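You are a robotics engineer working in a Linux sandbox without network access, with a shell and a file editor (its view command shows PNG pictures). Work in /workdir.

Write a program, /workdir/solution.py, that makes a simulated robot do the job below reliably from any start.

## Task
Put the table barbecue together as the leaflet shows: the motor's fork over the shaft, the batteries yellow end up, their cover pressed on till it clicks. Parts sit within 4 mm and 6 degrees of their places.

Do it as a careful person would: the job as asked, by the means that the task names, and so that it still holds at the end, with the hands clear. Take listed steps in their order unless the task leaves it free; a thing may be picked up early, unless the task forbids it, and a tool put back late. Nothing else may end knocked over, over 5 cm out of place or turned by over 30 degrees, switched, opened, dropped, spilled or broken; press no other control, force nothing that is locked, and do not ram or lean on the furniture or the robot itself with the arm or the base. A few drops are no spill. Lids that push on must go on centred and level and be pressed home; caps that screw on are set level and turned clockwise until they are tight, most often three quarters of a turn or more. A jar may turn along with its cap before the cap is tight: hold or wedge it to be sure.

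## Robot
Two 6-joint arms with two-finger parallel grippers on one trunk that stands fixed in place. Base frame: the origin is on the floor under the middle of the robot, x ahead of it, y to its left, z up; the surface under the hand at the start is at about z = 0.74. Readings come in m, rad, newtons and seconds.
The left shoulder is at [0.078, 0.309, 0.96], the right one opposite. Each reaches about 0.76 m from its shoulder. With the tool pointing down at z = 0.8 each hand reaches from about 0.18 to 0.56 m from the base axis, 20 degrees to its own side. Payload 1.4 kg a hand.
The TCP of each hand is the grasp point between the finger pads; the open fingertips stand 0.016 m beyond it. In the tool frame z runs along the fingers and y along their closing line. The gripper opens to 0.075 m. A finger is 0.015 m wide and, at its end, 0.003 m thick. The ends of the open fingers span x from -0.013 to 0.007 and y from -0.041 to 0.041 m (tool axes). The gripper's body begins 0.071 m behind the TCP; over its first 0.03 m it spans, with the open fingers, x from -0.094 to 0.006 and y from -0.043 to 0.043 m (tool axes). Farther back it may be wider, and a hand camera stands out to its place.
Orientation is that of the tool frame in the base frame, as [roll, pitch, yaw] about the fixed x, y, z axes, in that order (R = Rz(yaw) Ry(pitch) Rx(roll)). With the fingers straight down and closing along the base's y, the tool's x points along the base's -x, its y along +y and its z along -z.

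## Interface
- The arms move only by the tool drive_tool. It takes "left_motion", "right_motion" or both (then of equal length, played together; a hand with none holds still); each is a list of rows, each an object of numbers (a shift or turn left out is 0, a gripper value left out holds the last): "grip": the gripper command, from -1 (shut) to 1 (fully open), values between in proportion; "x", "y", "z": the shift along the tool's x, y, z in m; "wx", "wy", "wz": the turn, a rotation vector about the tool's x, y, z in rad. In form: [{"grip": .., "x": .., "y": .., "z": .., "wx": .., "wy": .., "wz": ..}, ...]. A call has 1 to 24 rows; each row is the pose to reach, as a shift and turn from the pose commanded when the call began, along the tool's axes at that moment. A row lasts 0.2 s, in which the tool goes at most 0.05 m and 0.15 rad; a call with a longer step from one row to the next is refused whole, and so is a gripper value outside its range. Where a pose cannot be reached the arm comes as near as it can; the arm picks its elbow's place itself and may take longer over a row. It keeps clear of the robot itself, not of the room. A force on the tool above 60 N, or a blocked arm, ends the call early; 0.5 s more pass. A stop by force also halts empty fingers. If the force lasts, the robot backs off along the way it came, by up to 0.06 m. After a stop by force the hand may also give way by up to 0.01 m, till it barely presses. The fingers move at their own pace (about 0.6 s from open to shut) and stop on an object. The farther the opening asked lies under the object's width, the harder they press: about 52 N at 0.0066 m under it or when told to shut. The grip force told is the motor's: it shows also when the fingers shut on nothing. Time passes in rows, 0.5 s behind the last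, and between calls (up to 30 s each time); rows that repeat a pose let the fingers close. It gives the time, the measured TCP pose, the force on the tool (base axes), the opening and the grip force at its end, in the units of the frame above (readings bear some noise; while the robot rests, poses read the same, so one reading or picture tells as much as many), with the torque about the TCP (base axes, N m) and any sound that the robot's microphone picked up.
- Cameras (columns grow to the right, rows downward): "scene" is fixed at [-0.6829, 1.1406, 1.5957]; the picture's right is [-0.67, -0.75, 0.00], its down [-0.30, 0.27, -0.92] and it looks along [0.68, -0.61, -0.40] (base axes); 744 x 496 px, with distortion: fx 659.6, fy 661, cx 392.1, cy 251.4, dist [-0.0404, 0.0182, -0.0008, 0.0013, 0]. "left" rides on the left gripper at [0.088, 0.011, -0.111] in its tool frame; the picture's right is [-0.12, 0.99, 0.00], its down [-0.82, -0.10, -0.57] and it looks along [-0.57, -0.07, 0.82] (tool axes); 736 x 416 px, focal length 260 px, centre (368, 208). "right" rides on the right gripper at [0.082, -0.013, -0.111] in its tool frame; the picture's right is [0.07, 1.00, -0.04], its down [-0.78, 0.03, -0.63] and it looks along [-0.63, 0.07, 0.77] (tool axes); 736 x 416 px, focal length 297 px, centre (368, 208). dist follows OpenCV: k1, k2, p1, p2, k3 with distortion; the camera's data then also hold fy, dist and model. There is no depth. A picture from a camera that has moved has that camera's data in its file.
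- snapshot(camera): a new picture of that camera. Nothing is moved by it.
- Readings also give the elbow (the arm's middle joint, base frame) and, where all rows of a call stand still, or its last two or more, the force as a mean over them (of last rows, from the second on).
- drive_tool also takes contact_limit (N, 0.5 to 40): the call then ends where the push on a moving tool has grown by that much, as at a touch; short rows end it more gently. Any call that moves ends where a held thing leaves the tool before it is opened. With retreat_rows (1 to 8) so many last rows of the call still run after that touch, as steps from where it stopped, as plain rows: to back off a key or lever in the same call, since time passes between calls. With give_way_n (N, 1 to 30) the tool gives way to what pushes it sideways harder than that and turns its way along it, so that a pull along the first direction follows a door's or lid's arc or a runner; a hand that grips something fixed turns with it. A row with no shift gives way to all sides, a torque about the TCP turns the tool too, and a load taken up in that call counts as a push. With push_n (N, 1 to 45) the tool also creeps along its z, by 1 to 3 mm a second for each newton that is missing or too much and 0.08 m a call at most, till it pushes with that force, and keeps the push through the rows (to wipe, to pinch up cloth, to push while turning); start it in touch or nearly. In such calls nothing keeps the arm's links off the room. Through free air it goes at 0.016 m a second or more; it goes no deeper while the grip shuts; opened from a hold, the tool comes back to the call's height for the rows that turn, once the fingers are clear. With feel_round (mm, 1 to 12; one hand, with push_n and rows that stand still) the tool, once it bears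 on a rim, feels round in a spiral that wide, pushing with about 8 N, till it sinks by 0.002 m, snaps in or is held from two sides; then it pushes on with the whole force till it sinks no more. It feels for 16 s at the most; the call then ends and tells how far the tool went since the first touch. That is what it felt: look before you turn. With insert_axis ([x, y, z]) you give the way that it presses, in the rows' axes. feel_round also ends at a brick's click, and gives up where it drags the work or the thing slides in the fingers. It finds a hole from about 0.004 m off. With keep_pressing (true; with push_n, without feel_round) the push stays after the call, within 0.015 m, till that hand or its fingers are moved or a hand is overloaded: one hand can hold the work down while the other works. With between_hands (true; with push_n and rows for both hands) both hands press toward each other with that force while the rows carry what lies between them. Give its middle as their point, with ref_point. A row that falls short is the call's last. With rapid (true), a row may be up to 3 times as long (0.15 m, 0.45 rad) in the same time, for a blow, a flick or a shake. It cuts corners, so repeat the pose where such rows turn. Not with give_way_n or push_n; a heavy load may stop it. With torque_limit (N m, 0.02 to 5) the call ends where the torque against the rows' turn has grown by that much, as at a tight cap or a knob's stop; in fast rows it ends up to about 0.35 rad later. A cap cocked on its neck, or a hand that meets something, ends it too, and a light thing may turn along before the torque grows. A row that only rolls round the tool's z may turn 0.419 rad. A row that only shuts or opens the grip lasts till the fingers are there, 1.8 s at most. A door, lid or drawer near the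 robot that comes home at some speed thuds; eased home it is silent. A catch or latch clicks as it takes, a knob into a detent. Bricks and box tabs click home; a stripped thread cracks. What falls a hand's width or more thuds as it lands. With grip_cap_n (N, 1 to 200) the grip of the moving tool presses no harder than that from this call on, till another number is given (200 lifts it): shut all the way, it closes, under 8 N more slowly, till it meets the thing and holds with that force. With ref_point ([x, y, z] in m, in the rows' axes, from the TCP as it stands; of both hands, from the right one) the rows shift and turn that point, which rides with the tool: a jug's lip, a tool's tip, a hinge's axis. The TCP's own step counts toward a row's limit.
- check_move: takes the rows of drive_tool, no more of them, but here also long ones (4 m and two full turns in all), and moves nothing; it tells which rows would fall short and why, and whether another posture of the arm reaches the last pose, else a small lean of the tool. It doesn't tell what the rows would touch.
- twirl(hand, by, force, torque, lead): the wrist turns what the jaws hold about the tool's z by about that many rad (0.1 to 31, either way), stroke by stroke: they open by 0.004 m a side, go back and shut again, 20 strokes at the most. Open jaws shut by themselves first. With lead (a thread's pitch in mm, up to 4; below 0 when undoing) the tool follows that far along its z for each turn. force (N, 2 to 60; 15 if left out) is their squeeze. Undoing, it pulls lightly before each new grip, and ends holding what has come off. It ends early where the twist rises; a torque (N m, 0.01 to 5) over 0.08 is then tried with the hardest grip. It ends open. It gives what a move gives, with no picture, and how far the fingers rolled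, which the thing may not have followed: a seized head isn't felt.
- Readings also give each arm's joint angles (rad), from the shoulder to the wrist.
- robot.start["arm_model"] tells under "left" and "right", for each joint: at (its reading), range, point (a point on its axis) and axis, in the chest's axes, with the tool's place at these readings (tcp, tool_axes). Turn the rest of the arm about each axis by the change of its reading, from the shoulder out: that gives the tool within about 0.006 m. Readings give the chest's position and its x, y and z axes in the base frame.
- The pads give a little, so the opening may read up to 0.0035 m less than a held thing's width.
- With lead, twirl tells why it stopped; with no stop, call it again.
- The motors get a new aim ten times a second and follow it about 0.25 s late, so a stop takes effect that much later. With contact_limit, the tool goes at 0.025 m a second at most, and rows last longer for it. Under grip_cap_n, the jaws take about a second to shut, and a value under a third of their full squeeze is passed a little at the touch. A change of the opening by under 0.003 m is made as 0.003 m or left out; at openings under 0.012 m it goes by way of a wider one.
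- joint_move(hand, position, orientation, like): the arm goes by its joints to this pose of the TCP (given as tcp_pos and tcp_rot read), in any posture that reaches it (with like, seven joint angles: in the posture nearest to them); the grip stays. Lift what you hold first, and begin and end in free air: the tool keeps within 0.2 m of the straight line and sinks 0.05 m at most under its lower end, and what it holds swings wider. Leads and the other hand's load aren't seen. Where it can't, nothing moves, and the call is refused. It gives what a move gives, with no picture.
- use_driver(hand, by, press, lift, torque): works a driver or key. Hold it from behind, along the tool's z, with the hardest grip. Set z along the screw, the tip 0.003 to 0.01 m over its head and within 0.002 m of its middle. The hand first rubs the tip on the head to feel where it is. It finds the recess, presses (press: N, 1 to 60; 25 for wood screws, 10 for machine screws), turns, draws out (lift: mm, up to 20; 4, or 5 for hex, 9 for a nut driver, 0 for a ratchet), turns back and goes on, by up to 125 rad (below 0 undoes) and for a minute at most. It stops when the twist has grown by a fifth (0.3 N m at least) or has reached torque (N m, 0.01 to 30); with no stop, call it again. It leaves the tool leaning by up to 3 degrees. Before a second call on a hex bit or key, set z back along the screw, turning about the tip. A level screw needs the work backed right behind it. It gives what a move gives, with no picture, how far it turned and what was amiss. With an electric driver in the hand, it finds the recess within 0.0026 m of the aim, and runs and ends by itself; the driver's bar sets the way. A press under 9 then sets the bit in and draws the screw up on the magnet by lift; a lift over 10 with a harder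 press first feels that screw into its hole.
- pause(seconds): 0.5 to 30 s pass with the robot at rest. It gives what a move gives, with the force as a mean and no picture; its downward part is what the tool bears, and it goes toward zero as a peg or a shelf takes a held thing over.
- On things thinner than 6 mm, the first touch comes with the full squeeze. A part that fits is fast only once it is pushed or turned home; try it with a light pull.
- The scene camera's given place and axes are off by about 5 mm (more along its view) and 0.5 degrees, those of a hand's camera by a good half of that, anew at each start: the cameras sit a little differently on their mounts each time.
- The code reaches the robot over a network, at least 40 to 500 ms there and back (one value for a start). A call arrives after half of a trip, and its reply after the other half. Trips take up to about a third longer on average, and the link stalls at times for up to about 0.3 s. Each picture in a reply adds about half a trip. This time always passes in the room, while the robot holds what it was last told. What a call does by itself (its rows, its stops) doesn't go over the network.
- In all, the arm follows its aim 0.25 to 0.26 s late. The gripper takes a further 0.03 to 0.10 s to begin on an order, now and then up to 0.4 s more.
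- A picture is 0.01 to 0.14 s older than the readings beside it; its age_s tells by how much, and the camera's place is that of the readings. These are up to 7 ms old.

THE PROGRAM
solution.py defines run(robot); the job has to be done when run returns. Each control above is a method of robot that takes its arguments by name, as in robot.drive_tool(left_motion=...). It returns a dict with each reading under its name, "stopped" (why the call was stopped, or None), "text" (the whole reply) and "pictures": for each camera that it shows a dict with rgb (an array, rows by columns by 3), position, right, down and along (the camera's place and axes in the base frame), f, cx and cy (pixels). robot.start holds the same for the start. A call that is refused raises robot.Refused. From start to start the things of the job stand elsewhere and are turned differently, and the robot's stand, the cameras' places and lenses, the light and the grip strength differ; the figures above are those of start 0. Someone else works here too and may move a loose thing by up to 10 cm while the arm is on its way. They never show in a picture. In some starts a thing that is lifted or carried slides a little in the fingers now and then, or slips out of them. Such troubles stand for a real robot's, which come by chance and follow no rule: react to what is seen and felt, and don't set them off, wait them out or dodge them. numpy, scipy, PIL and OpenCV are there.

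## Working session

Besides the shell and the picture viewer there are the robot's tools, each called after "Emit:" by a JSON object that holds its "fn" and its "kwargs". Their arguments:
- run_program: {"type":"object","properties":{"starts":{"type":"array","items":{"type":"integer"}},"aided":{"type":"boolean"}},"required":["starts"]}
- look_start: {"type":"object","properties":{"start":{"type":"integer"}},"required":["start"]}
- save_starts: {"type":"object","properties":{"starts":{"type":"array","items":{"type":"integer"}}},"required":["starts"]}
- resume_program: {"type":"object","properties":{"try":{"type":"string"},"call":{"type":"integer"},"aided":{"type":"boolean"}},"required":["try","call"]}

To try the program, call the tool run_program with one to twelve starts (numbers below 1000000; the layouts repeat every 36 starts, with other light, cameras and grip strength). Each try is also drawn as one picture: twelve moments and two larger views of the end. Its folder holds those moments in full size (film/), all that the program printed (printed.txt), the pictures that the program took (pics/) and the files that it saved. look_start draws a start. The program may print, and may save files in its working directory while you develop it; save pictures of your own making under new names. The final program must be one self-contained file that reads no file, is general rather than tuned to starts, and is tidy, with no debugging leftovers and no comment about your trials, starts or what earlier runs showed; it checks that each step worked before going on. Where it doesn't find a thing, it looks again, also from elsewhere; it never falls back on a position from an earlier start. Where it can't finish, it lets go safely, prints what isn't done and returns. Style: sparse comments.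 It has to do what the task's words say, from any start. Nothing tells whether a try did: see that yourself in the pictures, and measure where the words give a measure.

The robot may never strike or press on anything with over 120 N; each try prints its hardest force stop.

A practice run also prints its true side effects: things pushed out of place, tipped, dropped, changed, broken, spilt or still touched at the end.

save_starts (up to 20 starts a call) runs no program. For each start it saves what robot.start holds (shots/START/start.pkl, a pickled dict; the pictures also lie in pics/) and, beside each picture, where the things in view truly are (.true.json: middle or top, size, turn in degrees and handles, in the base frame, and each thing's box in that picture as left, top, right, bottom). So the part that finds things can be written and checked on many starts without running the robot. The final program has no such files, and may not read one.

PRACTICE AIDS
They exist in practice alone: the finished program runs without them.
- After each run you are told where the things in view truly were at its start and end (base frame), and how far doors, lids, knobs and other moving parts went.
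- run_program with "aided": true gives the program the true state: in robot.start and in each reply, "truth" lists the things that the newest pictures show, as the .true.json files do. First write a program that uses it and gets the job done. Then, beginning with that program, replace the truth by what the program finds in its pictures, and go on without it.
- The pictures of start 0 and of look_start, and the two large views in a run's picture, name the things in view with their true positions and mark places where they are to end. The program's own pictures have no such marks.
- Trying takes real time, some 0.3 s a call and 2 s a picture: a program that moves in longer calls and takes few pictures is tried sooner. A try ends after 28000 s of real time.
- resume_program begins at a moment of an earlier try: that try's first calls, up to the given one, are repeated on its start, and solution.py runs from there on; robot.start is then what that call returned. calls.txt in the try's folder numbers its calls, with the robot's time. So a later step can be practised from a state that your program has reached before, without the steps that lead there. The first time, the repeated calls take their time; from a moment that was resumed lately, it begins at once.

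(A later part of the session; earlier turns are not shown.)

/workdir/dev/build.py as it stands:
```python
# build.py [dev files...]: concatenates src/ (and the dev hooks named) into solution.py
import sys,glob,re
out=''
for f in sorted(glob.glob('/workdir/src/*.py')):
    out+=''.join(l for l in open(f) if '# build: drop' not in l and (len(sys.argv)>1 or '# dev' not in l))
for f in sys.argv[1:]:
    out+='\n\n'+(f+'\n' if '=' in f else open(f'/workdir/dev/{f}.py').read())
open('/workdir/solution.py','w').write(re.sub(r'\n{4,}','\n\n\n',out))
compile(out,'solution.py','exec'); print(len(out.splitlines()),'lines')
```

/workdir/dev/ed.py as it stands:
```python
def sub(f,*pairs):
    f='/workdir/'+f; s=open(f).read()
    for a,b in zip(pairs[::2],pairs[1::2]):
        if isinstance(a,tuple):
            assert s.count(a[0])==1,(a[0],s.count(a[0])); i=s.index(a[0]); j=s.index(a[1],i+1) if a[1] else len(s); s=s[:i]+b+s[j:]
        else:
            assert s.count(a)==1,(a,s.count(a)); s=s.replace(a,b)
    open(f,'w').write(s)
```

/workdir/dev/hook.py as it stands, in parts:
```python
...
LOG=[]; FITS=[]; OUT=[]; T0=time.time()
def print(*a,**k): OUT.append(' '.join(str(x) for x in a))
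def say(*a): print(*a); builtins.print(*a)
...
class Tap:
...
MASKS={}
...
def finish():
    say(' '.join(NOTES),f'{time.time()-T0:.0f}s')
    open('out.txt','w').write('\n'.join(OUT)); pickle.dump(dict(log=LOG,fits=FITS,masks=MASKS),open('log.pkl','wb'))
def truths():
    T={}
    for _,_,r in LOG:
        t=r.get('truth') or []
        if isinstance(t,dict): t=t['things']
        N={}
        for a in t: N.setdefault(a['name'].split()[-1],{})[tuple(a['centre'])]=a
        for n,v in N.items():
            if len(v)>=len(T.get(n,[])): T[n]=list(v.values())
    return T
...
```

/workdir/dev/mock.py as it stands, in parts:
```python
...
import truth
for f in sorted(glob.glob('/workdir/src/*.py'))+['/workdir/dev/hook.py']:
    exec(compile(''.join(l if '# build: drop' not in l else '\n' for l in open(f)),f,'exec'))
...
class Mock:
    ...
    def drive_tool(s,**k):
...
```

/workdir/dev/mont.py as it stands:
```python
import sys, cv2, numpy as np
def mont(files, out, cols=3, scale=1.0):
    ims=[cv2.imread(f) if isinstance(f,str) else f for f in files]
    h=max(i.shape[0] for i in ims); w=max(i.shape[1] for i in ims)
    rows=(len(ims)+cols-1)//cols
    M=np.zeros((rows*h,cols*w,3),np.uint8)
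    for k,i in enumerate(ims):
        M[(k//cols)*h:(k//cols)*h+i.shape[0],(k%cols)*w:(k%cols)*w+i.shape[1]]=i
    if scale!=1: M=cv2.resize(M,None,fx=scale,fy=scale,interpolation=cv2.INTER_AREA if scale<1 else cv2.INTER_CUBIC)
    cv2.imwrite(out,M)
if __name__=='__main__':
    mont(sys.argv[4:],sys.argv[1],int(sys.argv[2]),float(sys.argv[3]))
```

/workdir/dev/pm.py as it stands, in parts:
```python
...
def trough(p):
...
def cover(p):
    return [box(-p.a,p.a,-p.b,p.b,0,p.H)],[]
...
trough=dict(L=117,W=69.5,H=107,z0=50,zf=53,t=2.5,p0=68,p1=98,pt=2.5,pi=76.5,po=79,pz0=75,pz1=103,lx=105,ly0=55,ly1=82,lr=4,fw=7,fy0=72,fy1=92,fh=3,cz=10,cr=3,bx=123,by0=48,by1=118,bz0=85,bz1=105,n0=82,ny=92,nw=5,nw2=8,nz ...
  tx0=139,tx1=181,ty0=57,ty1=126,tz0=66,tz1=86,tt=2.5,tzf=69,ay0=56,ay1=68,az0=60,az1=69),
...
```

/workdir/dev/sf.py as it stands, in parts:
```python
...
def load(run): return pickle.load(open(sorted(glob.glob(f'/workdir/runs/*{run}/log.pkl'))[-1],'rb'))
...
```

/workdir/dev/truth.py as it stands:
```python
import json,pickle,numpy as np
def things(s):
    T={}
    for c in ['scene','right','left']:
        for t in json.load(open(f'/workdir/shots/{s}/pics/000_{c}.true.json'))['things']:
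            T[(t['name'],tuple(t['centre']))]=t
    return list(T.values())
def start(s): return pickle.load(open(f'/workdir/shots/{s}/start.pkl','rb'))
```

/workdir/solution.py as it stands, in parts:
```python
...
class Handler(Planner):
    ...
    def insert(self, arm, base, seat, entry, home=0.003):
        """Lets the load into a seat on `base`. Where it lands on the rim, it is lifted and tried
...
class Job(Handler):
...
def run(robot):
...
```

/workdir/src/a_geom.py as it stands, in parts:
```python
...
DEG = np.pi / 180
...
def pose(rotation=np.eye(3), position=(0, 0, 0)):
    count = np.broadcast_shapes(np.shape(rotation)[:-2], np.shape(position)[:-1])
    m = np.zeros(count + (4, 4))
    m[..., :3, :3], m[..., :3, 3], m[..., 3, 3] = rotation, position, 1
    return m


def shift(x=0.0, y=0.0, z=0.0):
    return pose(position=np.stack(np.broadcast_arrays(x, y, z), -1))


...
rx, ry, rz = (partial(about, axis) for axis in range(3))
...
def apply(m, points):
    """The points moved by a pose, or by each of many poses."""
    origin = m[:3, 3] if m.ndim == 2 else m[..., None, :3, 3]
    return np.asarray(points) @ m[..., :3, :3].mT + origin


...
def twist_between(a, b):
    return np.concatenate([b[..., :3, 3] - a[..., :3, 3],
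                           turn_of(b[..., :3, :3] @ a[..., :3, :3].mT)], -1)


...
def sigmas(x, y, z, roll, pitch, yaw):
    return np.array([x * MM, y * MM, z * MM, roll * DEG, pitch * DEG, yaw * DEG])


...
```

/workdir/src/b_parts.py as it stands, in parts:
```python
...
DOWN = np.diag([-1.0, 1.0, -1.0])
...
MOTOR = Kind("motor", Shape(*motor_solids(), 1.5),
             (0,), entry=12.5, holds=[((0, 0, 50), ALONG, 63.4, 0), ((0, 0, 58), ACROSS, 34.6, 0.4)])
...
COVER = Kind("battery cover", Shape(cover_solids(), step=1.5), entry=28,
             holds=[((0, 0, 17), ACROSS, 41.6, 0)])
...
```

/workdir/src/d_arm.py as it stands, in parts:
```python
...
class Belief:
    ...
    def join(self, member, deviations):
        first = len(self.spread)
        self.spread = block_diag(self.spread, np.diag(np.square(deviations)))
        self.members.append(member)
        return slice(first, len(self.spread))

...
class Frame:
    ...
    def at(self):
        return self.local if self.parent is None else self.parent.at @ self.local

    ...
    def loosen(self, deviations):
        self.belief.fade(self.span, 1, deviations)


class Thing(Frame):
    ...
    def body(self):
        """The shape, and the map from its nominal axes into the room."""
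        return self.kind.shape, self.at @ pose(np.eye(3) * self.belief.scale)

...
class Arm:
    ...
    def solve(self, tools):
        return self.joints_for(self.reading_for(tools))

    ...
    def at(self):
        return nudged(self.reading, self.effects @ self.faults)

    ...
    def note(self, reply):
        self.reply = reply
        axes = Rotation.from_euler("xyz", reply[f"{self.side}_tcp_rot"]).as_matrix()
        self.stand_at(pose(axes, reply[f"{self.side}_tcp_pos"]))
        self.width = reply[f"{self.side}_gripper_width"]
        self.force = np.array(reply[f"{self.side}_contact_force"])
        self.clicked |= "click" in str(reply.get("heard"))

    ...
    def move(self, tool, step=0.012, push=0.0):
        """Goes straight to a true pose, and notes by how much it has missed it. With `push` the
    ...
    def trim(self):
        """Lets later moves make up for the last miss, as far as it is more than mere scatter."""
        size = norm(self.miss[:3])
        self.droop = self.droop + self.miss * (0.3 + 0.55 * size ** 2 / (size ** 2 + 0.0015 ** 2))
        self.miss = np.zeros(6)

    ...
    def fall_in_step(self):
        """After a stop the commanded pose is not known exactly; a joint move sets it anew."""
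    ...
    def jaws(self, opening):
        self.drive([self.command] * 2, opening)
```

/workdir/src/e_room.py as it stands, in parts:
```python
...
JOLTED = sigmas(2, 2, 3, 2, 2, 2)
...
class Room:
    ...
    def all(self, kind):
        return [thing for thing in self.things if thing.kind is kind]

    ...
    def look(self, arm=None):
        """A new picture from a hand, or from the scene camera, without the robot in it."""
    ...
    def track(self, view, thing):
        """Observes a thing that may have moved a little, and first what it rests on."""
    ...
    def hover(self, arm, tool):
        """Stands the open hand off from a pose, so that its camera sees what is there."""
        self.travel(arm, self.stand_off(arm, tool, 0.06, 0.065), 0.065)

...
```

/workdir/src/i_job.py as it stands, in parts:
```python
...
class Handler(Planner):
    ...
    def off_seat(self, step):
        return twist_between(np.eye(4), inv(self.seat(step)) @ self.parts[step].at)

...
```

View /workdir/view/a.png

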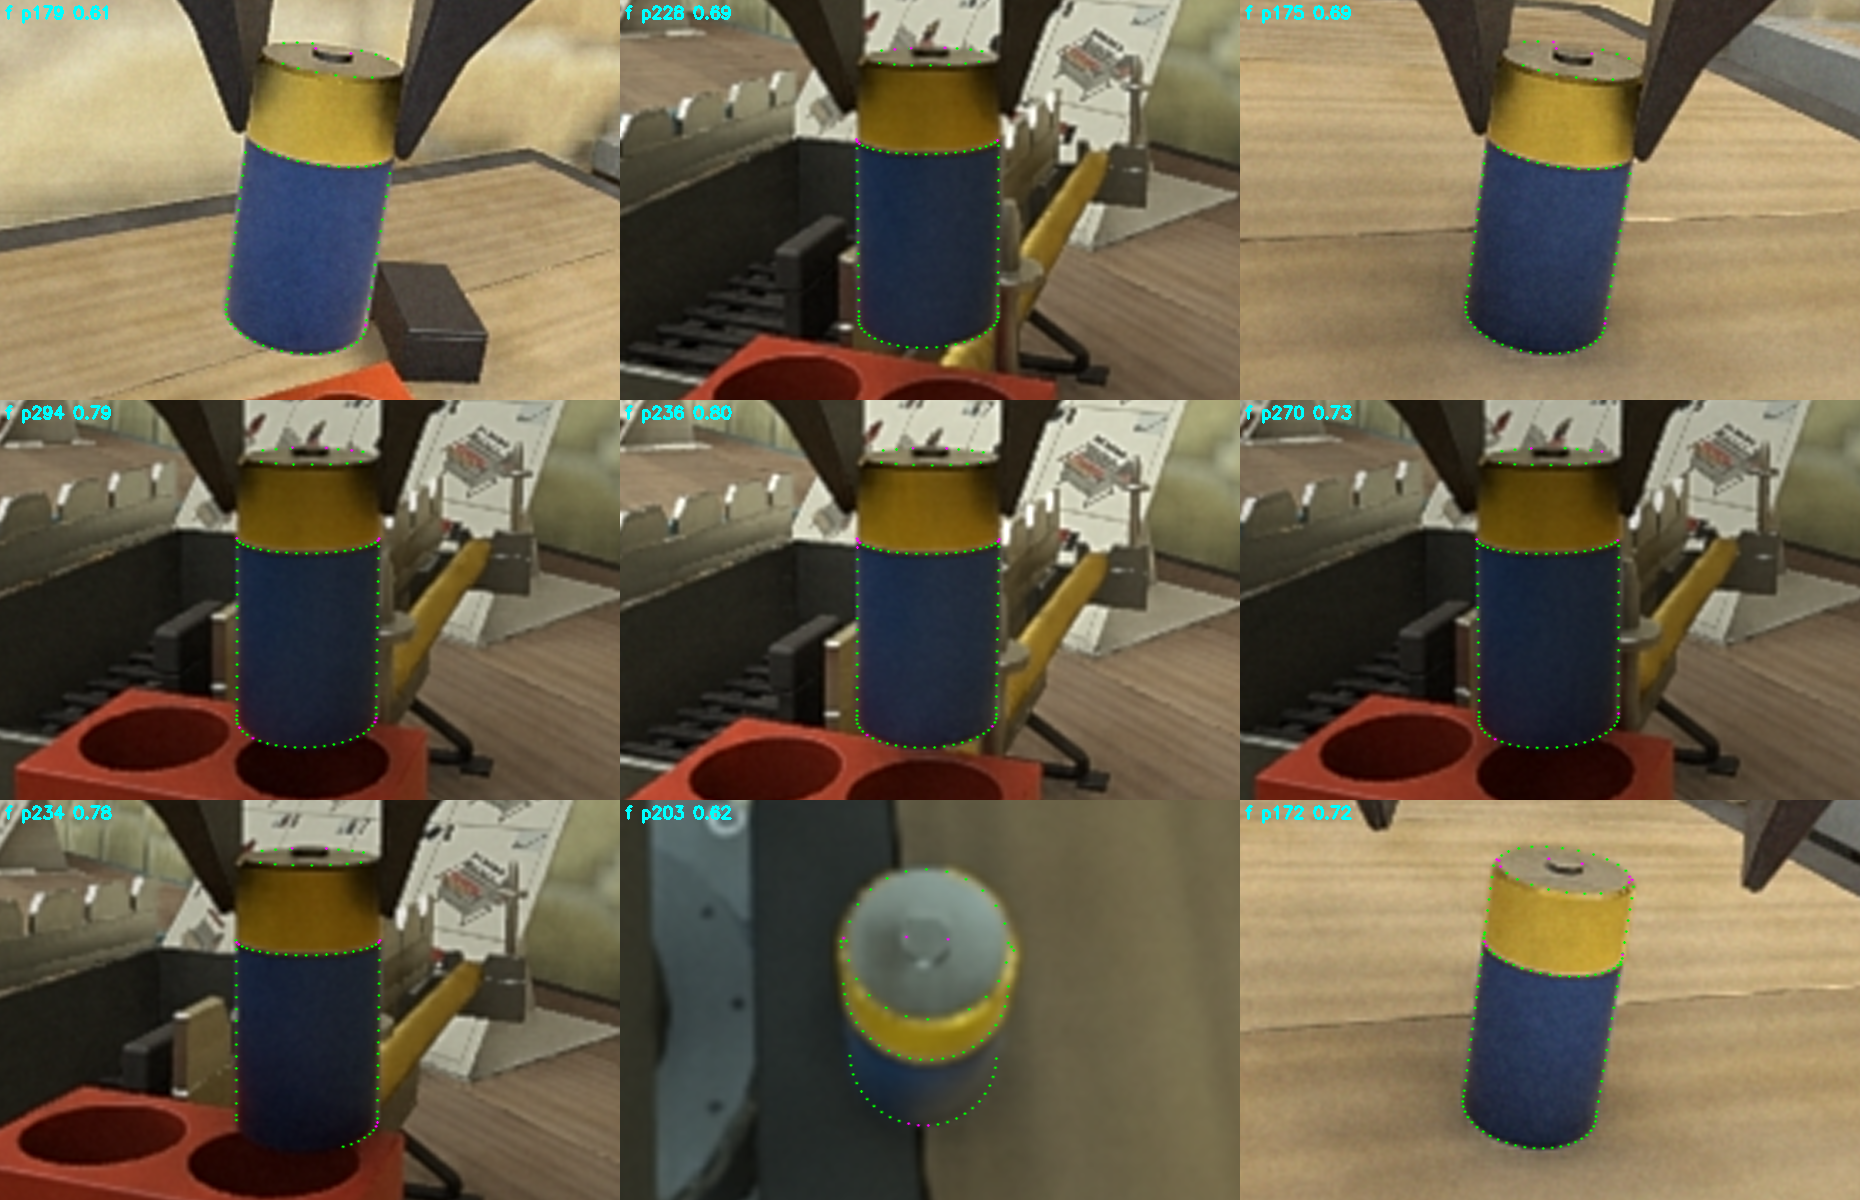

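```bash
cd /workdir && python dev/sf.py 015_start2 2 0.95 p320 p329 p332 p338 p353 p374 2>&1 | tail -3
```

```text
(no output)
```

View /workdir/view/a.png

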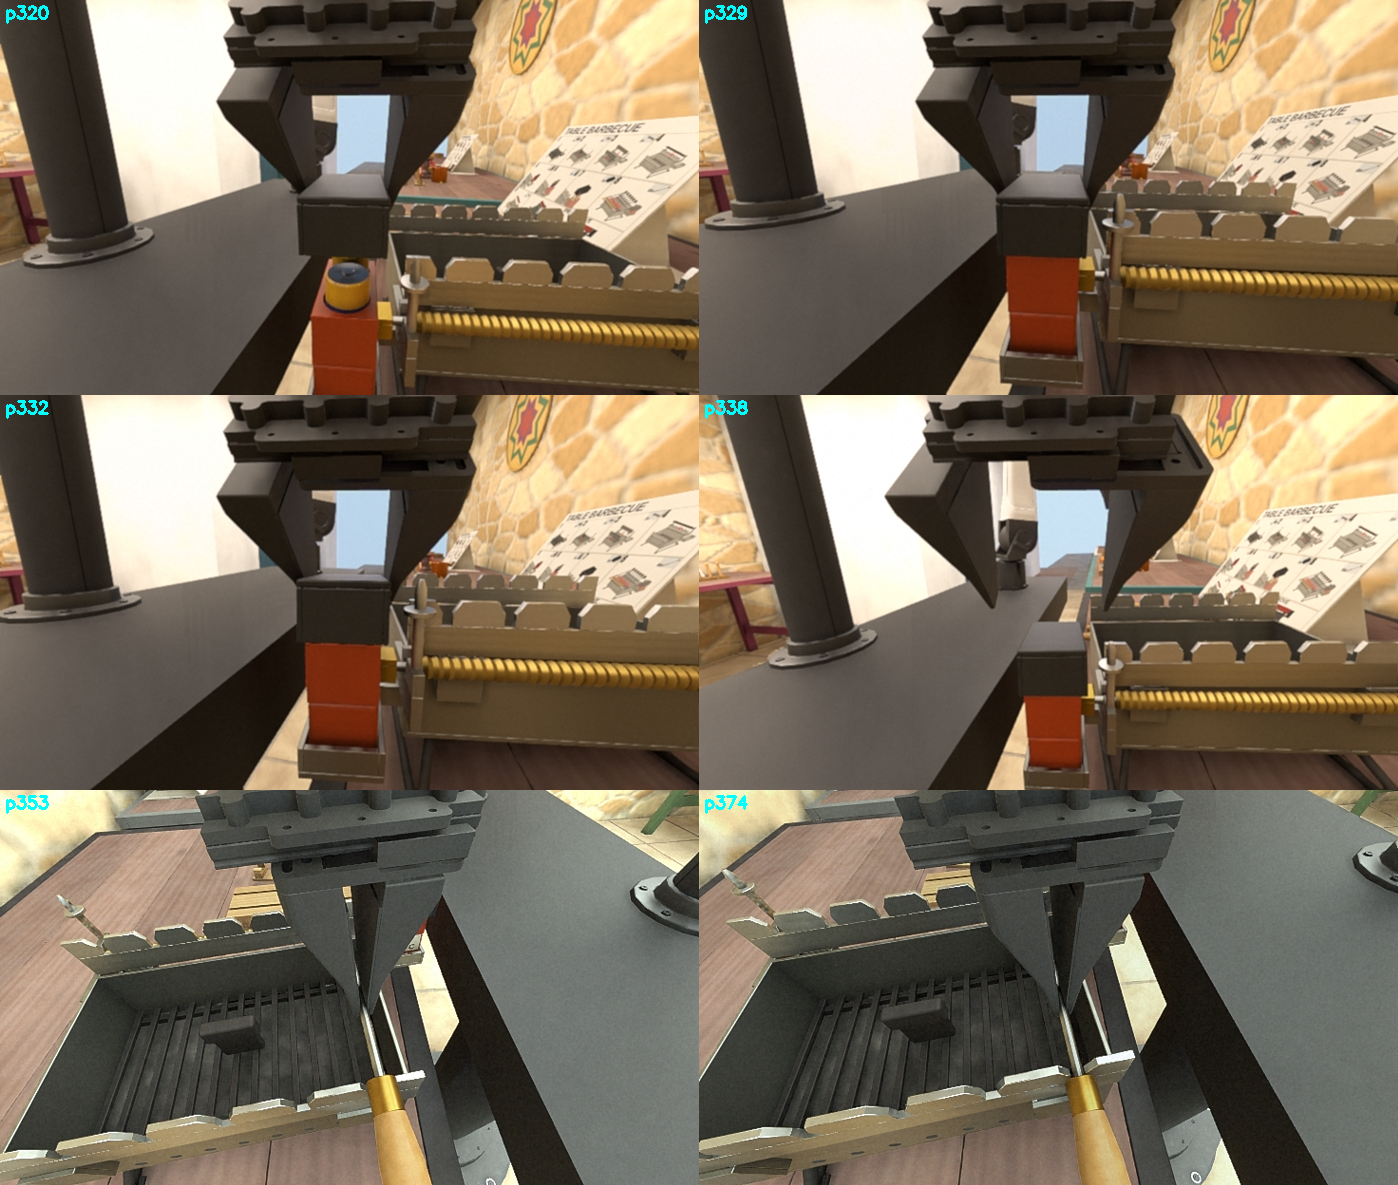

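```bash
cd /workdir && cat dev/refine.py; python dev/sf.py 015_start2 2 0 f337 f341 f343 f351 f335 f339
```

```text
# refine.py func kind [pins a,b] [write]: refines the numbers in a solids function on the logged fits
import sys,re,glob,pickle,json,os; sys.path.insert(0,'/workdir/dev')
from sf import *
import truth
SRC=open('/workdir/src/b_parts.py').read()
def cases(kind,runs,most=70):
    C=[]
    for r in runs:
        D=pickle.load(open(r,'rb')); s=int(re.search(r'start(\d+)',r)[1])%36; seen=set()
        T={t['name'].split()[-1]:max(t['size']) for t in truth.things(s)}
        sc=(T['trough']+T['rest']+T['shaft']+T['spit']+T['grate'])/(312+240.74+275.49+271.52+227.21)*1000
        for F in D['fits']:
            key=(F['pic'],tuple((F['guess'][:2,3]*50).round()))
            if F['kind']==kind and F['score']>.35 and F['length']>200 and key not in seen and norm(F['camera'][:3,3]-F['at'][:3,3])<.33:
                seen.add(key); F=dict(F,scale=sc); C.append(({'log':{F['pic']:D['log'][F['pic']]},'masks':{F['pic']:D['masks'][F['pic']]}},F))
    rng=np.random.default_rng(0); return [C[i] for i in rng.permutation(len(C))[:most]]
def refine(func,kind,pins,runs,write):
    src=re.search(rf'def {func}\(\):\n(?:(?:    .*)?\n)+',SRC)[0]
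    num=r'(?<![\w.])\d+\.?\d*(?![\w.])'
    def build(vals):
        g=dict(vars(b_parts)); exec(re.sub(num,lambda m:str(vals.get(m[0],m[0])),src),g); out=g[func]()
        return out if isinstance(out,tuple) else (out,())
    E=lambda v:(lambda so,ma:np.concatenate([s.edges for s in so]+list(ma))*MM)(*build(v))
    names=[]
    for n in dict.fromkeys(re.findall(num,src)):
        if float(n)==0 or n=='1': continue
        try:
            if E({n:float(n)+.01}).shape==E({}).shape: names.append(n)
        except Exception: pass
    p0=np.array([float(n) for n in names]); p=p0.copy(); sg=np.array([.1 if n in pins else 1.0 for n in names])
    C=cases(kind,runs); V=[]
    for D,F in C:
        v,O=view_of(D,F); v.find_edges(); v.nearest=v.nearest.astype(np.uint16); v.lab=None; V.append([v,O,F,F['at']])
    for it,width in enumerate((2.5,2,2,1.5,1.5,1.2,1,1,.8,.8,.7,.7)):
        vals=dict(zip(names,p)); sh=Shape(*build(vals),step=2); e0=E(vals)
        dE=np.array([(E({**vals,n:vals[n]+.01})-e0)/.01 for n in names]); ix,sa=sh.source
        dP=dE[:,ix,0]*(1-sa[:,None])+dE[:,ix,1]*sa[:,None]
        H=np.diag(1/sg**2); g=(p0-p)/sg**2; back=[]; sc=[]
        for c in V:
            v,O,F,at=c; idx,pts,ln=visible_edges(v,sh,at,F['scale'],O,1200)
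            if len(idx)<8: back.append(None); continue
            miss,sl,w,l=(a[0] for a in match(v,at[None],pts,sh.tangent[idx],ln,width)); W=w*l*.1/width**2; sc.append((w*l).sum()/l.sum())
            side=unit(np.cross(sh.tangent[idx],sh.points[idx]-apply(inv(at),v.eye)/F['scale']))
            J=(((dP[:,idx,:3]+dP[:,idx,3:]*side)*F['scale'])@at[:3,:3].T*sl[:,:3]).sum(-1).T
            pr=inv(4*F['spread']+np.diag(sigmas(3,3,3,1,1,1)**2))
            A=inv(sl.T*W@sl+pr); B=sl.T*W@J; a=sl.T@(W*miss)-pr@twist_between(F['at'],at)
            H+=J.T*W@J-B.T@A@B; g+=J.T@(W*miss)-B.T@A@a; back.append((A,B,a))
        d=np.linalg.solve(H,g); p+=d
        for c,b in zip(V,back):
            if b: c[3]=nudged(c[3],b[0]@(b[2]-b[1]@d))
    sd=np.sqrt(np.diag(inv(H)))
    print(kind,len(V),'score %.3f -> %.3f'%(np.mean([c[2]['score'] for c in V]),np.mean(sc)),' '.join(f'{n}>{x:.1f}'+('?' if s>.4 else '') for n,x,s in zip(names,p,sd)))
    print('  mean pose change',(np.mean([twist_between(np.eye(4),inv(c[2]['at'])@c[3]) for c in V],0)/sigmas(1,1,1,1,1,1)).round(2))
    KINDS[kind].shape=sh; mont([overlay(D,dict(F,at=c[3]),0) for (D,F),c in list(zip(C,V))[:int(os.environ.get('N',6))]],'/workdir/view/a.png',3)
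    if write:
        new={n:f'{x:.1f}'.removesuffix('.0') for n,x in zip(names,p)}; f='/workdir/src/b_parts.py'; S=open(f).read()
        open(f,'w').write(S.replace(src,re.sub(num,lambda m:new.get(m[0],m[0]),src)))
if __name__=='__main__':
    runs=[r for r in sorted(glob.glob('/workdir/runs/*/log.pkl')) if r>='/workdir/runs/'+os.environ.get('FROM','011') and '013_' not in r]
    refine(sys.argv[1]+'_solids',sys.argv[2],sys.argv[3].split(','),runs,len(sys.argv)>4)
```

View /workdir/view/a.png

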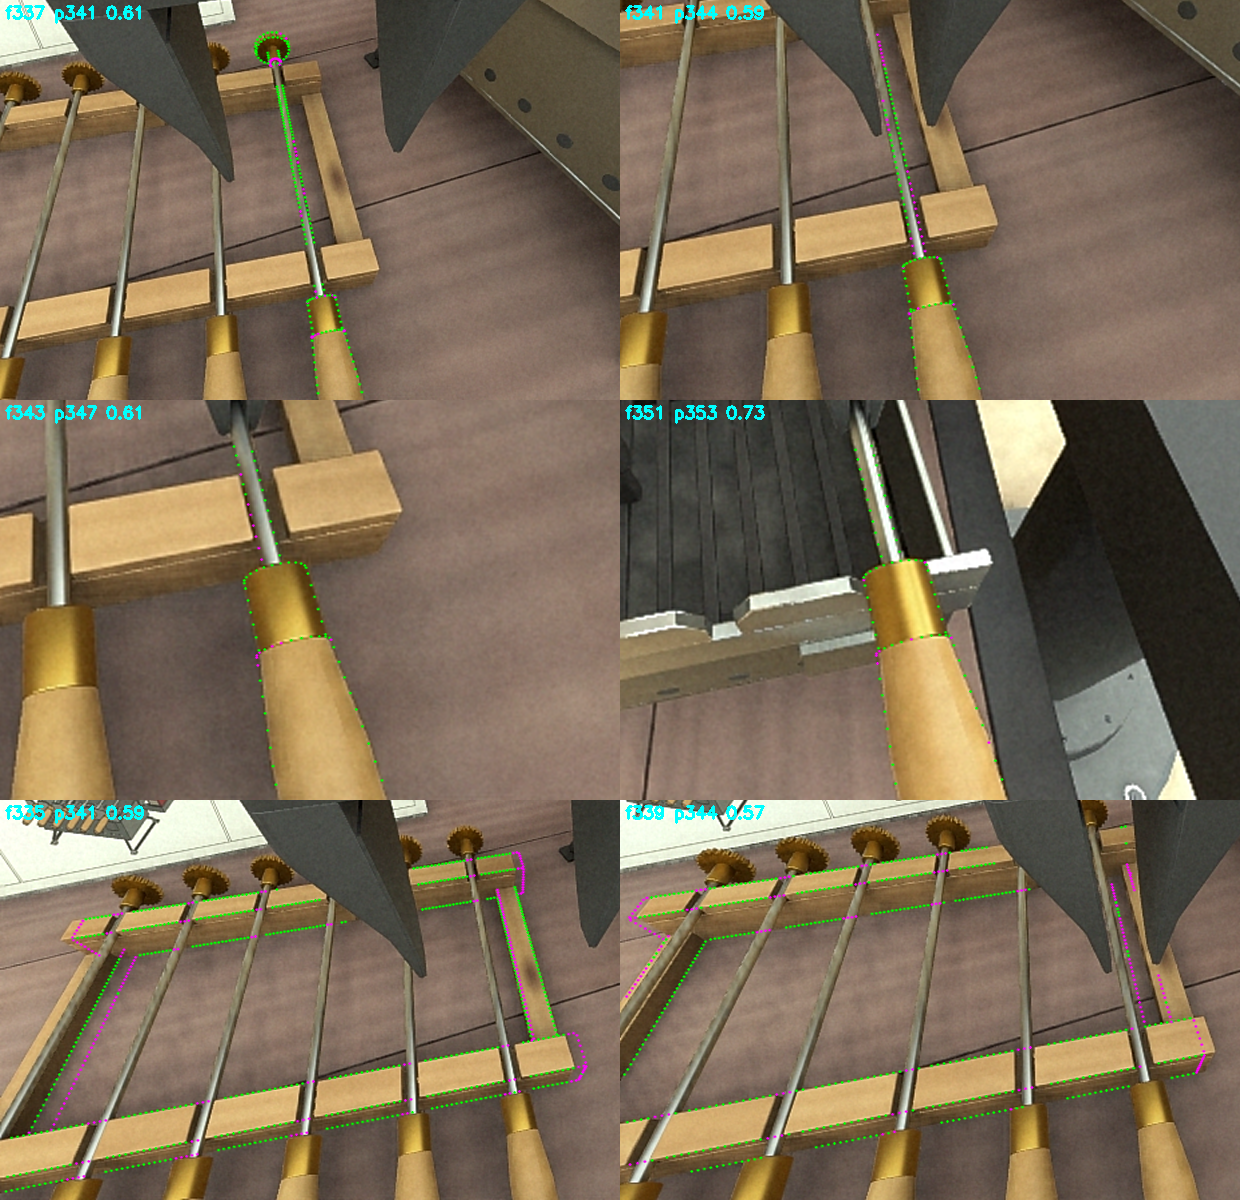

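```bash
cd /workdir && ls runs/015_start2 && sed -n 325,333p runs/015_start2/calls.txt | cut -c1-150; grep -c '!!' runs/015_start*/out.txt; grep '!!' runs/015_start*/out.txt | cut -c1-220 | head
python - <<'E'
import sys; sys.path.insert(0,'dev')
from ed import sub
sub('dev/hook.py',"pickle.dump(dict(log=LOG,fits=FITS,masks=MASKS),open('log.pkl','wb'))","pickle.dump(dict(log=LOG,fits=FITS,masks=MASKS),open('log.pkl','wb')); pickle.dump(STATES,open('states.pkl','wb'))",
"def truths():",'''import io,zlib,glob
STATES={}
def dump_state(job):
    G={id(v):k for k,v in globals().items() if isinstance(v,(Kind,Shape)) or isinstance(v,type) and v.__module__==Job.__module__}
    class P(pickle.Pickler):
        def persistent_id(s,o): return 'robot' if o is job.robot else 'none' if isinstance(o,View) else G.get(id(o))
    b=io.BytesIO(); P(b).dump(job); STATES[len(LOG)-1]=zlib.compress(b.getvalue(),1); print('STATE',len(LOG)-1)
def load_state(robot,run,call):
    class U(pickle.Unpickler):
        def persistent_load(s,k): return robot if k=='robot' else None if k=='none' else globals()[k]
    return U(io.BytesIO(zlib.decompress(pickle.load(open(f'/workdir/runs/{run}/states.pkl','rb'))[call]))).load()
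def dumping(cls,name):
    f=getattr(cls,name)
    def g(s,*a,**k):
        if isinstance(s.robot,Tap): print('AT',name); dump_state(s)
        return f(s,*a,**k)
    setattr(cls,name,g)
for n in ('advance','put','press'): dumping(Job,n)
def truths():''')
E
cat > dev/replay.py <<'E'
# replay.py RUN: runs solution.py on the logged replies of RUN (writes out.txt etc. to /tmp/replay)
import sys,os,pickle,cv2,glob
os.environ['OMP_NUM_THREADS']=os.environ['OPENBLAS_NUM_THREADS']='1'
L=pickle.load(open(sorted(glob.glob(f'/workdir/runs/*{sys.argv[1]}/log.pkl'))[-1],'rb'))['log']; END=int(sys.argv[2]) if len(sys.argv)>2 else len(L)
def fat(r): return {**r,'pictures':{c:{**p,'rgb':cv2.imdecode(p['rgb'],1)} for c,p in r['pictures'].items()}}
class R:
    class Refused(Exception): pass
    start=fat(L[0][2]); i=0
    def __getattr__(s,n):
        def f(**k):
            s.i+=1
            assert s.i<END and L[s.i][0]==n,(s.i,n)
            if 'refused' in L[s.i][2]: raise s.Refused(L[s.i][2]['refused'])
            return fat(L[s.i][2])
        return f
os.makedirs('/tmp/replay',exist_ok=True); sys.path.insert(0,'/workdir'); import solution; os.chdir('/tmp/replay')
if os.environ.get('PROF'):
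    import cProfile,pstats; cProfile.run('solution.run(R())','/tmp/prof'); pstats.Stats('/tmp/prof').sort_stats('cumtime').print_stats(28)
else: solution.run(R())
E
python dev/build.py hook r1 && time PROF=1 python dev/replay.py 015_start2 345 | cut -c1-160 | tail -42; cp /tmp/replay/states.pkl runs/015_start2/; grep -B1 STATE /tmp/replay/out.txt | tail -12 | tr '\n' ' '
```

```text
calls.txt
film
film.png
log.pkl
out.txt
pics
printed.txt
solution.py
325 435.9 s drive_tool
326 437.0 s drive_tool
327 438.2 s drive_tool
328 439.2 s drive_tool
329 439.2 s snapshot
330 442.7 s drive_tool
331 445.3 s drive_tool
332 445.4 s snapshot
333 449.9 s drive_tool
runs/015_start1/out.txt:1
runs/015_start14/out.txt:0
runs/015_start2/out.txt:0
runs/015_start26/out.txt:0
runs/015_start1/out.txt:   !! 234 drive_tool {'heard': 'thud', 'stopped in row 8 (right hand)': 'the held thing left the tool; the commanded pose is now the measured one'}
1881 lines
           ^^^^^^^^^^^^^^^^^^^^^^^^
AssertionError: (345, 'drive_tool')

grate:r16@40 x x x x x drag:l12/12>-180 drag:l4/4>-176 rest:r33@10 rest:r36@40 shaft:r72@0 motor:r15@30 aside motor:r12@0 battery:r92@0 battery:r152@0 cover:r16
Mon Jan  4 11:13:42 2027    /tmp/prof

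         14260394 function calls (14216713 primitive calls) in 35.536 seconds

   Ordered by: cumulative time
   List reduced from 675 to 28 due to restriction <28>

   ncalls  tottime  percall  cumtime  percall filename:lineno(function)
        1    0.000    0.000   35.536   35.536 {built-in method builtins.exec}
        1    0.001    0.001   35.536   35.536 <string>:1(<module>)
        1    0.001    0.001   35.535   35.535 /workdir/solution.py:1842(run)
    21/12    0.000    0.000   32.288    2.691 /workdir/solution.py:1809(g)
       12    0.001    0.000   32.199    2.683 /workdir/solution.py:1723(advance)
      216    0.002    0.000   15.028    0.070 /workdir/solution.py:1051(observe)
      342    0.024    0.000   14.753    0.043 /workdir/solution.py:1774(fit)
      350    0.425    0.001   14.641    0.042 /workdir/solution.py:582(fit_shape)
      342    0.013    0.000   14.290    0.042 /workdir/solution.py:1044(fit)
   126/97    0.001    0.000   12.930    0.133 /workdir/solution.py:1064(track)
        3    0.100    0.033   11.980    3.993 /workdir/solution.py:1433(plan_drag)
        8    0.000    0.000   10.175    1.272 /workdir/solution.py:1646(put)
     3828    2.114    0.001    8.241    0.002 /workdir/solution.py:540(match)
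        8    0.004    0.001    7.335    0.917 /workdir/solution.py:1596(insert)
       27    0.000    0.000    6.965    0.258 /workdir/solution.py:1579(watch)
     2846    0.077    0.000    5.880    0.002 /workdir/solution.py:1261(strain)
     3250    0.134    0.000    5.790    0.002 /workdir/solution.py:825(reading_for)
     3043    0.005    0.000    5.782    0.002 /workdir/solution.py:831(solve)
    11742    0.515    0.000    5.360    0.000 /workdir/solution.py:800(sensitivity)
       80    1.090    0.014    5.281    0.066 /workdir/solution.py:443(find_edges)
        6    0.201    0.033    5.232    0.872 /workdir/solution.py:1415(stand_costs)
      988    0.355    0.000    5.113    0.005 /workdir/solution.py:522(visible_edges)
       10    0.001    0.000    4.877    0.488 /workdir/solution.py:1566(take)
       12    0.000    0.000    4.488    0.374 /workdir/solution.py:1556(grasp)
       12    0.001    0.000    4.479    0.373 /workdir/solution.py:1540(approach)
      793    0.053    0.000    4.007    0.005 /workdir/solution.py:1075(gap)
      125    2.952    0.024    3.925    0.031 /workdir/solution.py:1227(least_on)
       30    0.019    0.001    3.858    0.129 /workdir/solution.py:1450(gaps)


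-- AT advance STATE 306 -- AT put STATE 315 -- AT press STATE 329 -- AT advance STATE 338 
real	0m36.192s
user	0m57.651s
sys	0m0.390s
```

```bash
cd /workdir && cat > dev/r2.py <<'E'
def run(robot):
    tap=Tap(robot)
    try:
        job=load_state(tap,'015_start2',338); arm=job.arms[1]; cover=job.all(COVER)[0]
        M=sigmas(1,1,1,1,1,1)
        def tool(): return pose(job.trough.at[:3,:3]@rz(-90*DEG)@ry(-5*DEG)@DOWN,apply(cover.body[1],[0,0,.0287]))@shift(z=-.015)
        say(arm.solve(tool())[1])
        cover.loosen(3*JOLTED); job.all(MOTOR)[0].loosen(JOLTED)
        job.hover(arm,tool()); job.track(job.look(arm),cover); say(job.off_seat(7)/M,job.off_seat(4)/M)
        arm.jaws(.012); arm.trim(); arm.move(shift(z=.015)@tool()); job.track(job.look(arm),cover); say(job.off_seat(7)/M,job.off_seat(4)/M)
        arm.trim(); arm.move(shift(z=.002)@tool(),.004); T=tool()
        for f in (4,8,12,16,20,24,28):
            r=tap.drive_tool(right_motion=[{}]*8,push_n=f); arm.note(r)
            say(f,twist_between(T,arm.at)/M,arm.force,r.get('heard'))
            if f in(16,24) or arm.clicked: job.look(arm)
            if arm.clicked or twist_between(T,arm.at)[2]<-.012: break
        say(r['text'][-500:])
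        arm.command=arm.reading; arm.move(shift(z=.03)@T,.003); arm.fall_in_step(); job.hover(arm,T); cover.loosen(JOLTED); job.track(job.look(arm),cover); say(job.off_seat(7)/M,job.off_seat(4)/M)
        dump_state(job)
    except Exception: say(traceback.format_exc()[-700:])
    finish()
E
python dev/build.py hook r2
```

```text
1862 lines
```

Emit:
{"fn": "resume_program", "kwargs": {"try": "015_start2", "call": 338, "aided": true}}

```text
start 2: the program ran to its end; ended at 486 s after 20 calls; force stops 0; side effects: none; picture: runs/016_start2/film.png
truly, at the start (base frame, m): barbecue trough middle [0.538, 0.03, 0.818], turned -117.0 degrees; charcoal grate middle [0.268, 0.082, 0.764], turned -95.0 degrees; notched spit rest middle [0.348, -0.247, 0.772], turned 2.0 degrees; notched spit rest middle [0.347, -0.204, 0.772], turned 2.0 degrees; brass worm shaft middle [0.342, -0.324, 0.757], turned 170.0 degrees; red spit motor middle [0.262, -0.102, 0.768], turned -81.0 degrees; blue battery middle [0.527, -0.181, 0.76], turned 171.0 degrees; blue battery middle [0.358, -0.095, 0.76], turned 161.0 degrees; cogged spit middle [0.378, 0.496, 0.759], turned -98.0 degrees; cogged spit middle [0.371, 0.45, 0.759], turned -98.0 degrees; cogged spit middle [0.365, 0.404, 0.759], turned -98.0 degrees; cogged spit middle [0.359, 0.358, 0.759], turned -98.0 degrees; cogged spit middle [0.352, 0.312, 0.759], turned -98.0 degrees; cogged spit middle [0.346, 0.266, 0.759], turned -98.0 degrees; red cog guard middle [0.375, -0.461, 0.748], turned -158.0 degrees; battery cover middle [0.645, -0.223, 0.75], turned 90.0 degrees
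truly, at the end (base frame, m): barbecue trough middle [0.335, 0.05, 0.818], turned -174.0 degrees; charcoal grate middle [0.361, 0.073, 0.812], turned -173.0 degrees; notched spit rest middle [0.35, 0.151, 0.852], turned 7.0 degrees; notched spit rest middle [0.365, 0.0, 0.852], turned 6.0 degrees; brass worm shaft middle [0.369, -0.02, 0.847], turned -174.0 degrees; red spit motor middle [0.215, -0.037, 0.841], turned -174.0 degrees; blue battery middle [0.211, -0.054, 0.867], turned 18.0 degrees; blue battery middle [0.208, -0.022, 0.867], turned -94.0 degrees; cogged spit middle [0.378, 0.496, 0.759], turned -98.0 degrees; cogged spit middle [0.371, 0.45, 0.759], turned -98.0 degrees; cogged spit middle [0.365, 0.404, 0.759], turned -98.0 degrees; cogged spit middle [0.359, 0.358, 0.759], turned -98.0 degrees; cogged spit middle [0.352, 0.312, 0.759], turned -98.0 degrees; cogged spit middle [0.346, 0.266, 0.759], turned -98.0 degrees; red cog guard middle [0.375, -0.461, 0.748], turned -158.0 degrees; battery cover middle [0.209, -0.037, 0.883], turned -175.0 degrees
0.49217652263443523
[-0.88 -3.11  1.24  7.65 -0.25 -0.06] [ 0.1  -0.31  0.63 -1.21  0.63  0.54]
[-0.78 -2.96  1.54  7.42 -0.63  0.08] [-0.32 -0.43  0.38 -1.22  0.91  0.34]
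4 [-0.96 -0.4   1.78 -0.28  0.03 -0.11] [1.1 1.2 5.4] None
8 [-1.17 -0.2   1.08 -0.39 -0.14 -0.12] [ 0.5  0.9 10.9] None
12 [-0.86 -0.4   0.58 -0.39 -0.14 -0.12] [ 0.8  1.3 14.6] None
16 [-1.25 -3.6  -2.05 -1.18 -0.3  -0.15] [-0.1 -1.5 17. ] None
20 [-0.95 -4.   -2.24 -1.29 -0.41 -0.27] [-0.7  0.5 20.3] None
24 [-1.05 -5.3  -3.24 -1.56 -0.6  -0.17] [ 0.2  0.  24.9] None
28 [-1.54 -7.3  -5.68 -2.07 -0.63 -0.3 ] [-0.7  1.2 28. ] None
0.0489, 0.9101]
right_tcp_rot: [3.129, 0.033, -1.515]
right_contact_force: [-0.7, 1.2, 28.0]
right_mean force: [-0.7, 0.82, 26.95]
right_moment: [0.01, -0.07, 0.03]
right_gripper_width: 0.012
right_grip_force: 0.0
right_joint angles: [1.098, 0.229, 0.0, 1.845, 1.045, 1.543, -0.529]
right_elbow: [0.096, -0.2291, 1.217]
right joints allow a turn about the tool's z of: [2.793, -1.571]
chest position: [-0.0003, -0.0, 0.96]
chest axes: [[1.0, 0.0, 0.0002], [0.0, 1.0, -0.0001], [-0.0002, 0.0001, 1.0]]
[-0.73 -1.58 -0.25  2.48 -0.83 -1.51] [-0.4  -0.7   0.64 -1.39  0.81  0.28]
 576s
```

```bash
cd /workdir && cat runs/016_start2/calls.txt | tail -21 | tr '\n' ';'; python dev/sf.py 016_start2 2 0 p5:200:120:340:280 p11:200:120:340:280 p14:200:120:340:280 p20:200:136:340:280 
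```

```text
338 455.6 s snapshot;339 458.0 s drive_tool;340 458.1 s snapshot;341 459.9 s drive_tool;342 461.4 s drive_tool;343 461.5 s snapshot;344 463.4 s drive_tool;345 465.6 s drive_tool;346 467.7 s drive_tool;347 469.9 s drive_tool;348 472.1 s drive_tool;349 472.1 s snapshot;350 474.4 s drive_tool;351 476.5 s drive_tool;352 476.6 s snapshot;353 478.9 s drive_tool;354 482.2 s drive_tool;355 483.0 s joint_move;356 484.4 s drive_tool;357 485.8 s drive_tool;358 485.9 s snapshot;
```

View /workdir/view/a.png

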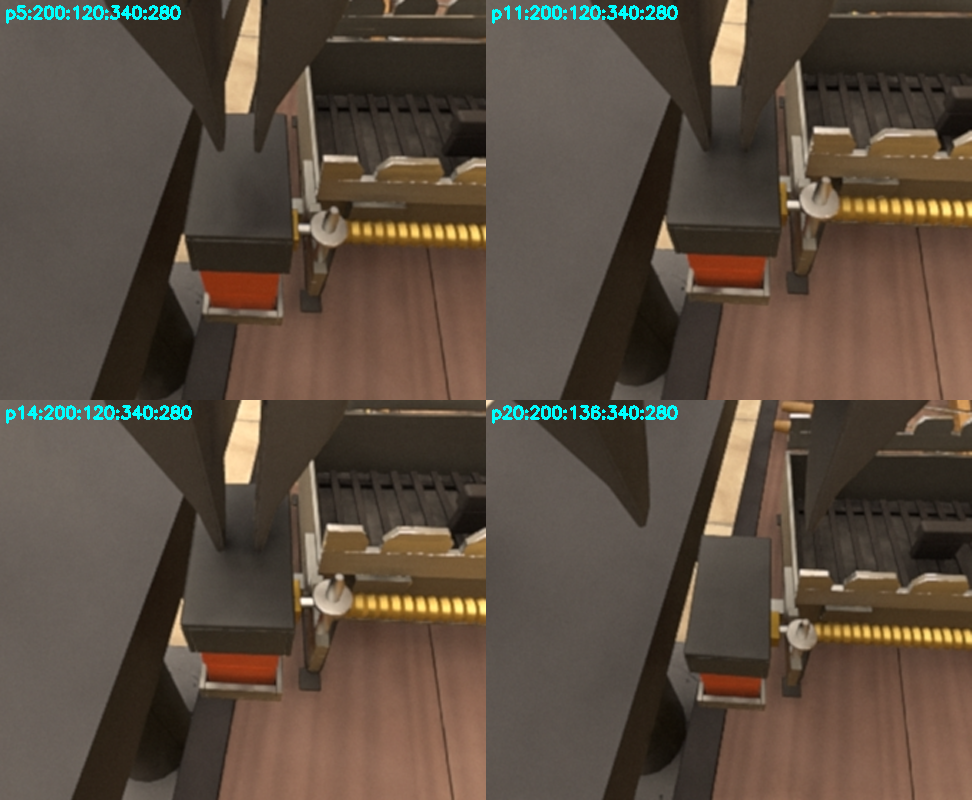

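```bash
cd /workdir && cat > dev/tr.py <<'E'
# tr.py RUN names from to: truth entries in the log
import sys; sys.path.insert(0,'/workdir/dev')
import pickle,glob
D=pickle.load(open(sorted(glob.glob(f'/workdir/runs/*{sys.argv[1]}/log.pkl'))[-1],'rb')); a,b=int(sys.argv[3]),int(sys.argv[4])
for i,(n,k,r) in list(enumerate(D['log']))[a:b]:
    t=r.get('truth') or []
    if isinstance(t,dict): t=t['things']
    o=[f"{x['name'].split()[-1]} {x['centre']} {x['yaw']} t{x.get('tilt')} {x['foot_top_z']} "+str({k:v for k,v in x.items() if k not in('name','centre','yaw','tilt','size','foot_top_z')} or '') for x in t if x['name'].split()[-1] in sys.argv[2].split(',')]
    if o and r.get('pictures'): print(i,' | '.join(o))
E
python dev/tr.py 015_start2 cover,motor,trough 305 340;  python dev/tr.py 016_start2 cover,motor,trough 0 40; ls shots/0/pics 2>/dev/null | head -3; ls view
```

```text
306 trough [0.335, 0.05, 0.818] -173.0 t0 [0.733, 0.902]  | motor [0.214, -0.039, 0.841] -174.0 t0 [0.808, 0.874]  | cover [0.645, -0.223, 0.75] 90.0 t0 [0.735, 0.765] 
308 trough [0.335, 0.05, 0.818] -173.0 t0 [0.733, 0.902]  | motor [0.214, -0.039, 0.841] -174.0 t0 [0.808, 0.874]  | cover [0.645, -0.223, 0.75] 90.0 t0 [0.735, 0.765] 
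311 trough [0.335, 0.05, 0.818] -173.0 t0 [0.733, 0.902]  | motor [0.214, -0.039, 0.841] -174.0 t0 [0.808, 0.874]  | cover [0.645, -0.223, 0.75] 90.0 t0 [0.735, 0.765] 
314 trough [0.335, 0.05, 0.818] -173.0 t0 [0.733, 0.902]  | motor [0.214, -0.039, 0.841] -174.0 t0 [0.808, 0.874]  | cover [0.646, -0.222, 0.75] 90.0 t0 [0.735, 0.765] 
318 trough [0.335, 0.05, 0.818] -173.0 t0 [0.733, 0.902]  | motor [0.214, -0.039, 0.841] -174.0 t0 [0.808, 0.874]  | cover [0.209, -0.041, 0.93] -174.0 t1 [0.915, 0.946] 
320 trough [0.335, 0.05, 0.818] -173.0 t0 [0.733, 0.902]  | motor [0.214, -0.039, 0.841] -174.0 t0 [0.808, 0.874]  | cover [0.208, -0.04, 0.924] -174.0 t1 [0.909, 0.939] 
329 trough [0.335, 0.05, 0.818] -173.0 t0 [0.733, 0.902]  | motor [0.215, -0.038, 0.841] -174.0 t0 [0.808, 0.874]  | cover [0.209, -0.037, 0.889] -174.0 t2 [0.874, 0.905] 
332 trough [0.335, 0.05, 0.818] -173.0 t0 [0.733, 0.902]  | motor [0.215, -0.038, 0.841] -174.0 t0 [0.808, 0.874]  | cover [0.209, -0.035, 0.885] -174.0 t5 [0.868, 0.903] 
338 trough [0.335, 0.05, 0.818] -173.0 t0 [0.733, 0.902]  | motor [0.214, -0.039, 0.841] -173.0 t0 [0.808, 0.874]  | cover [0.209, -0.036, 0.885] -173.0 t6 [0.866, 0.903] 
0 trough [0.335, 0.05, 0.818] -173.0 t0 [0.733, 0.902]  | motor [0.214, -0.039, 0.841] -173.0 t0 [0.808, 0.874]  | cover [0.209, -0.036, 0.885] -173.0 t6 [0.866, 0.903] 
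2 trough [0.335, 0.05, 0.818] -173.0 t0 [0.733, 0.902]  | motor [0.214, -0.039, 0.841] -173.0 t0 [0.808, 0.874]  | cover [0.209, -0.036, 0.885] -173.0 t6 [0.866, 0.903] 
5 trough [0.335, 0.05, 0.818] -173.0 t0 [0.733, 0.902]  | motor [0.214, -0.039, 0.841] -173.0 t0 [0.808, 0.874]  | cover [0.209, -0.036, 0.885] -173.0 t6 [0.866, 0.903] 
11 trough [0.335, 0.05, 0.818] -174.0 t0 [0.733, 0.902]  | motor [0.214, -0.037, 0.841] -174.0 t0 [0.808, 0.874]  | cover [0.209, -0.038, 0.883] -173.0 t0 [0.868, 0.898] 
14 trough [0.335, 0.05, 0.818] -174.0 t0 [0.733, 0.902]  | motor [0.214, -0.037, 0.841] -174.0 t0 [0.808, 0.874]  | cover [0.209, -0.038, 0.882] -173.0 t2 [0.867, 0.898] 
20 trough [0.335, 0.05, 0.818] -174.0 t0 [0.733, 0.902]  | motor [0.215, -0.037, 0.841] -174.0 t0 [0.808, 0.874]  | cover [0.209, -0.037, 0.883] -175.0 t0 [0.868, 0.898] 
000_left.json
000_left.png
000_left.true.json
a.png
b.png
```

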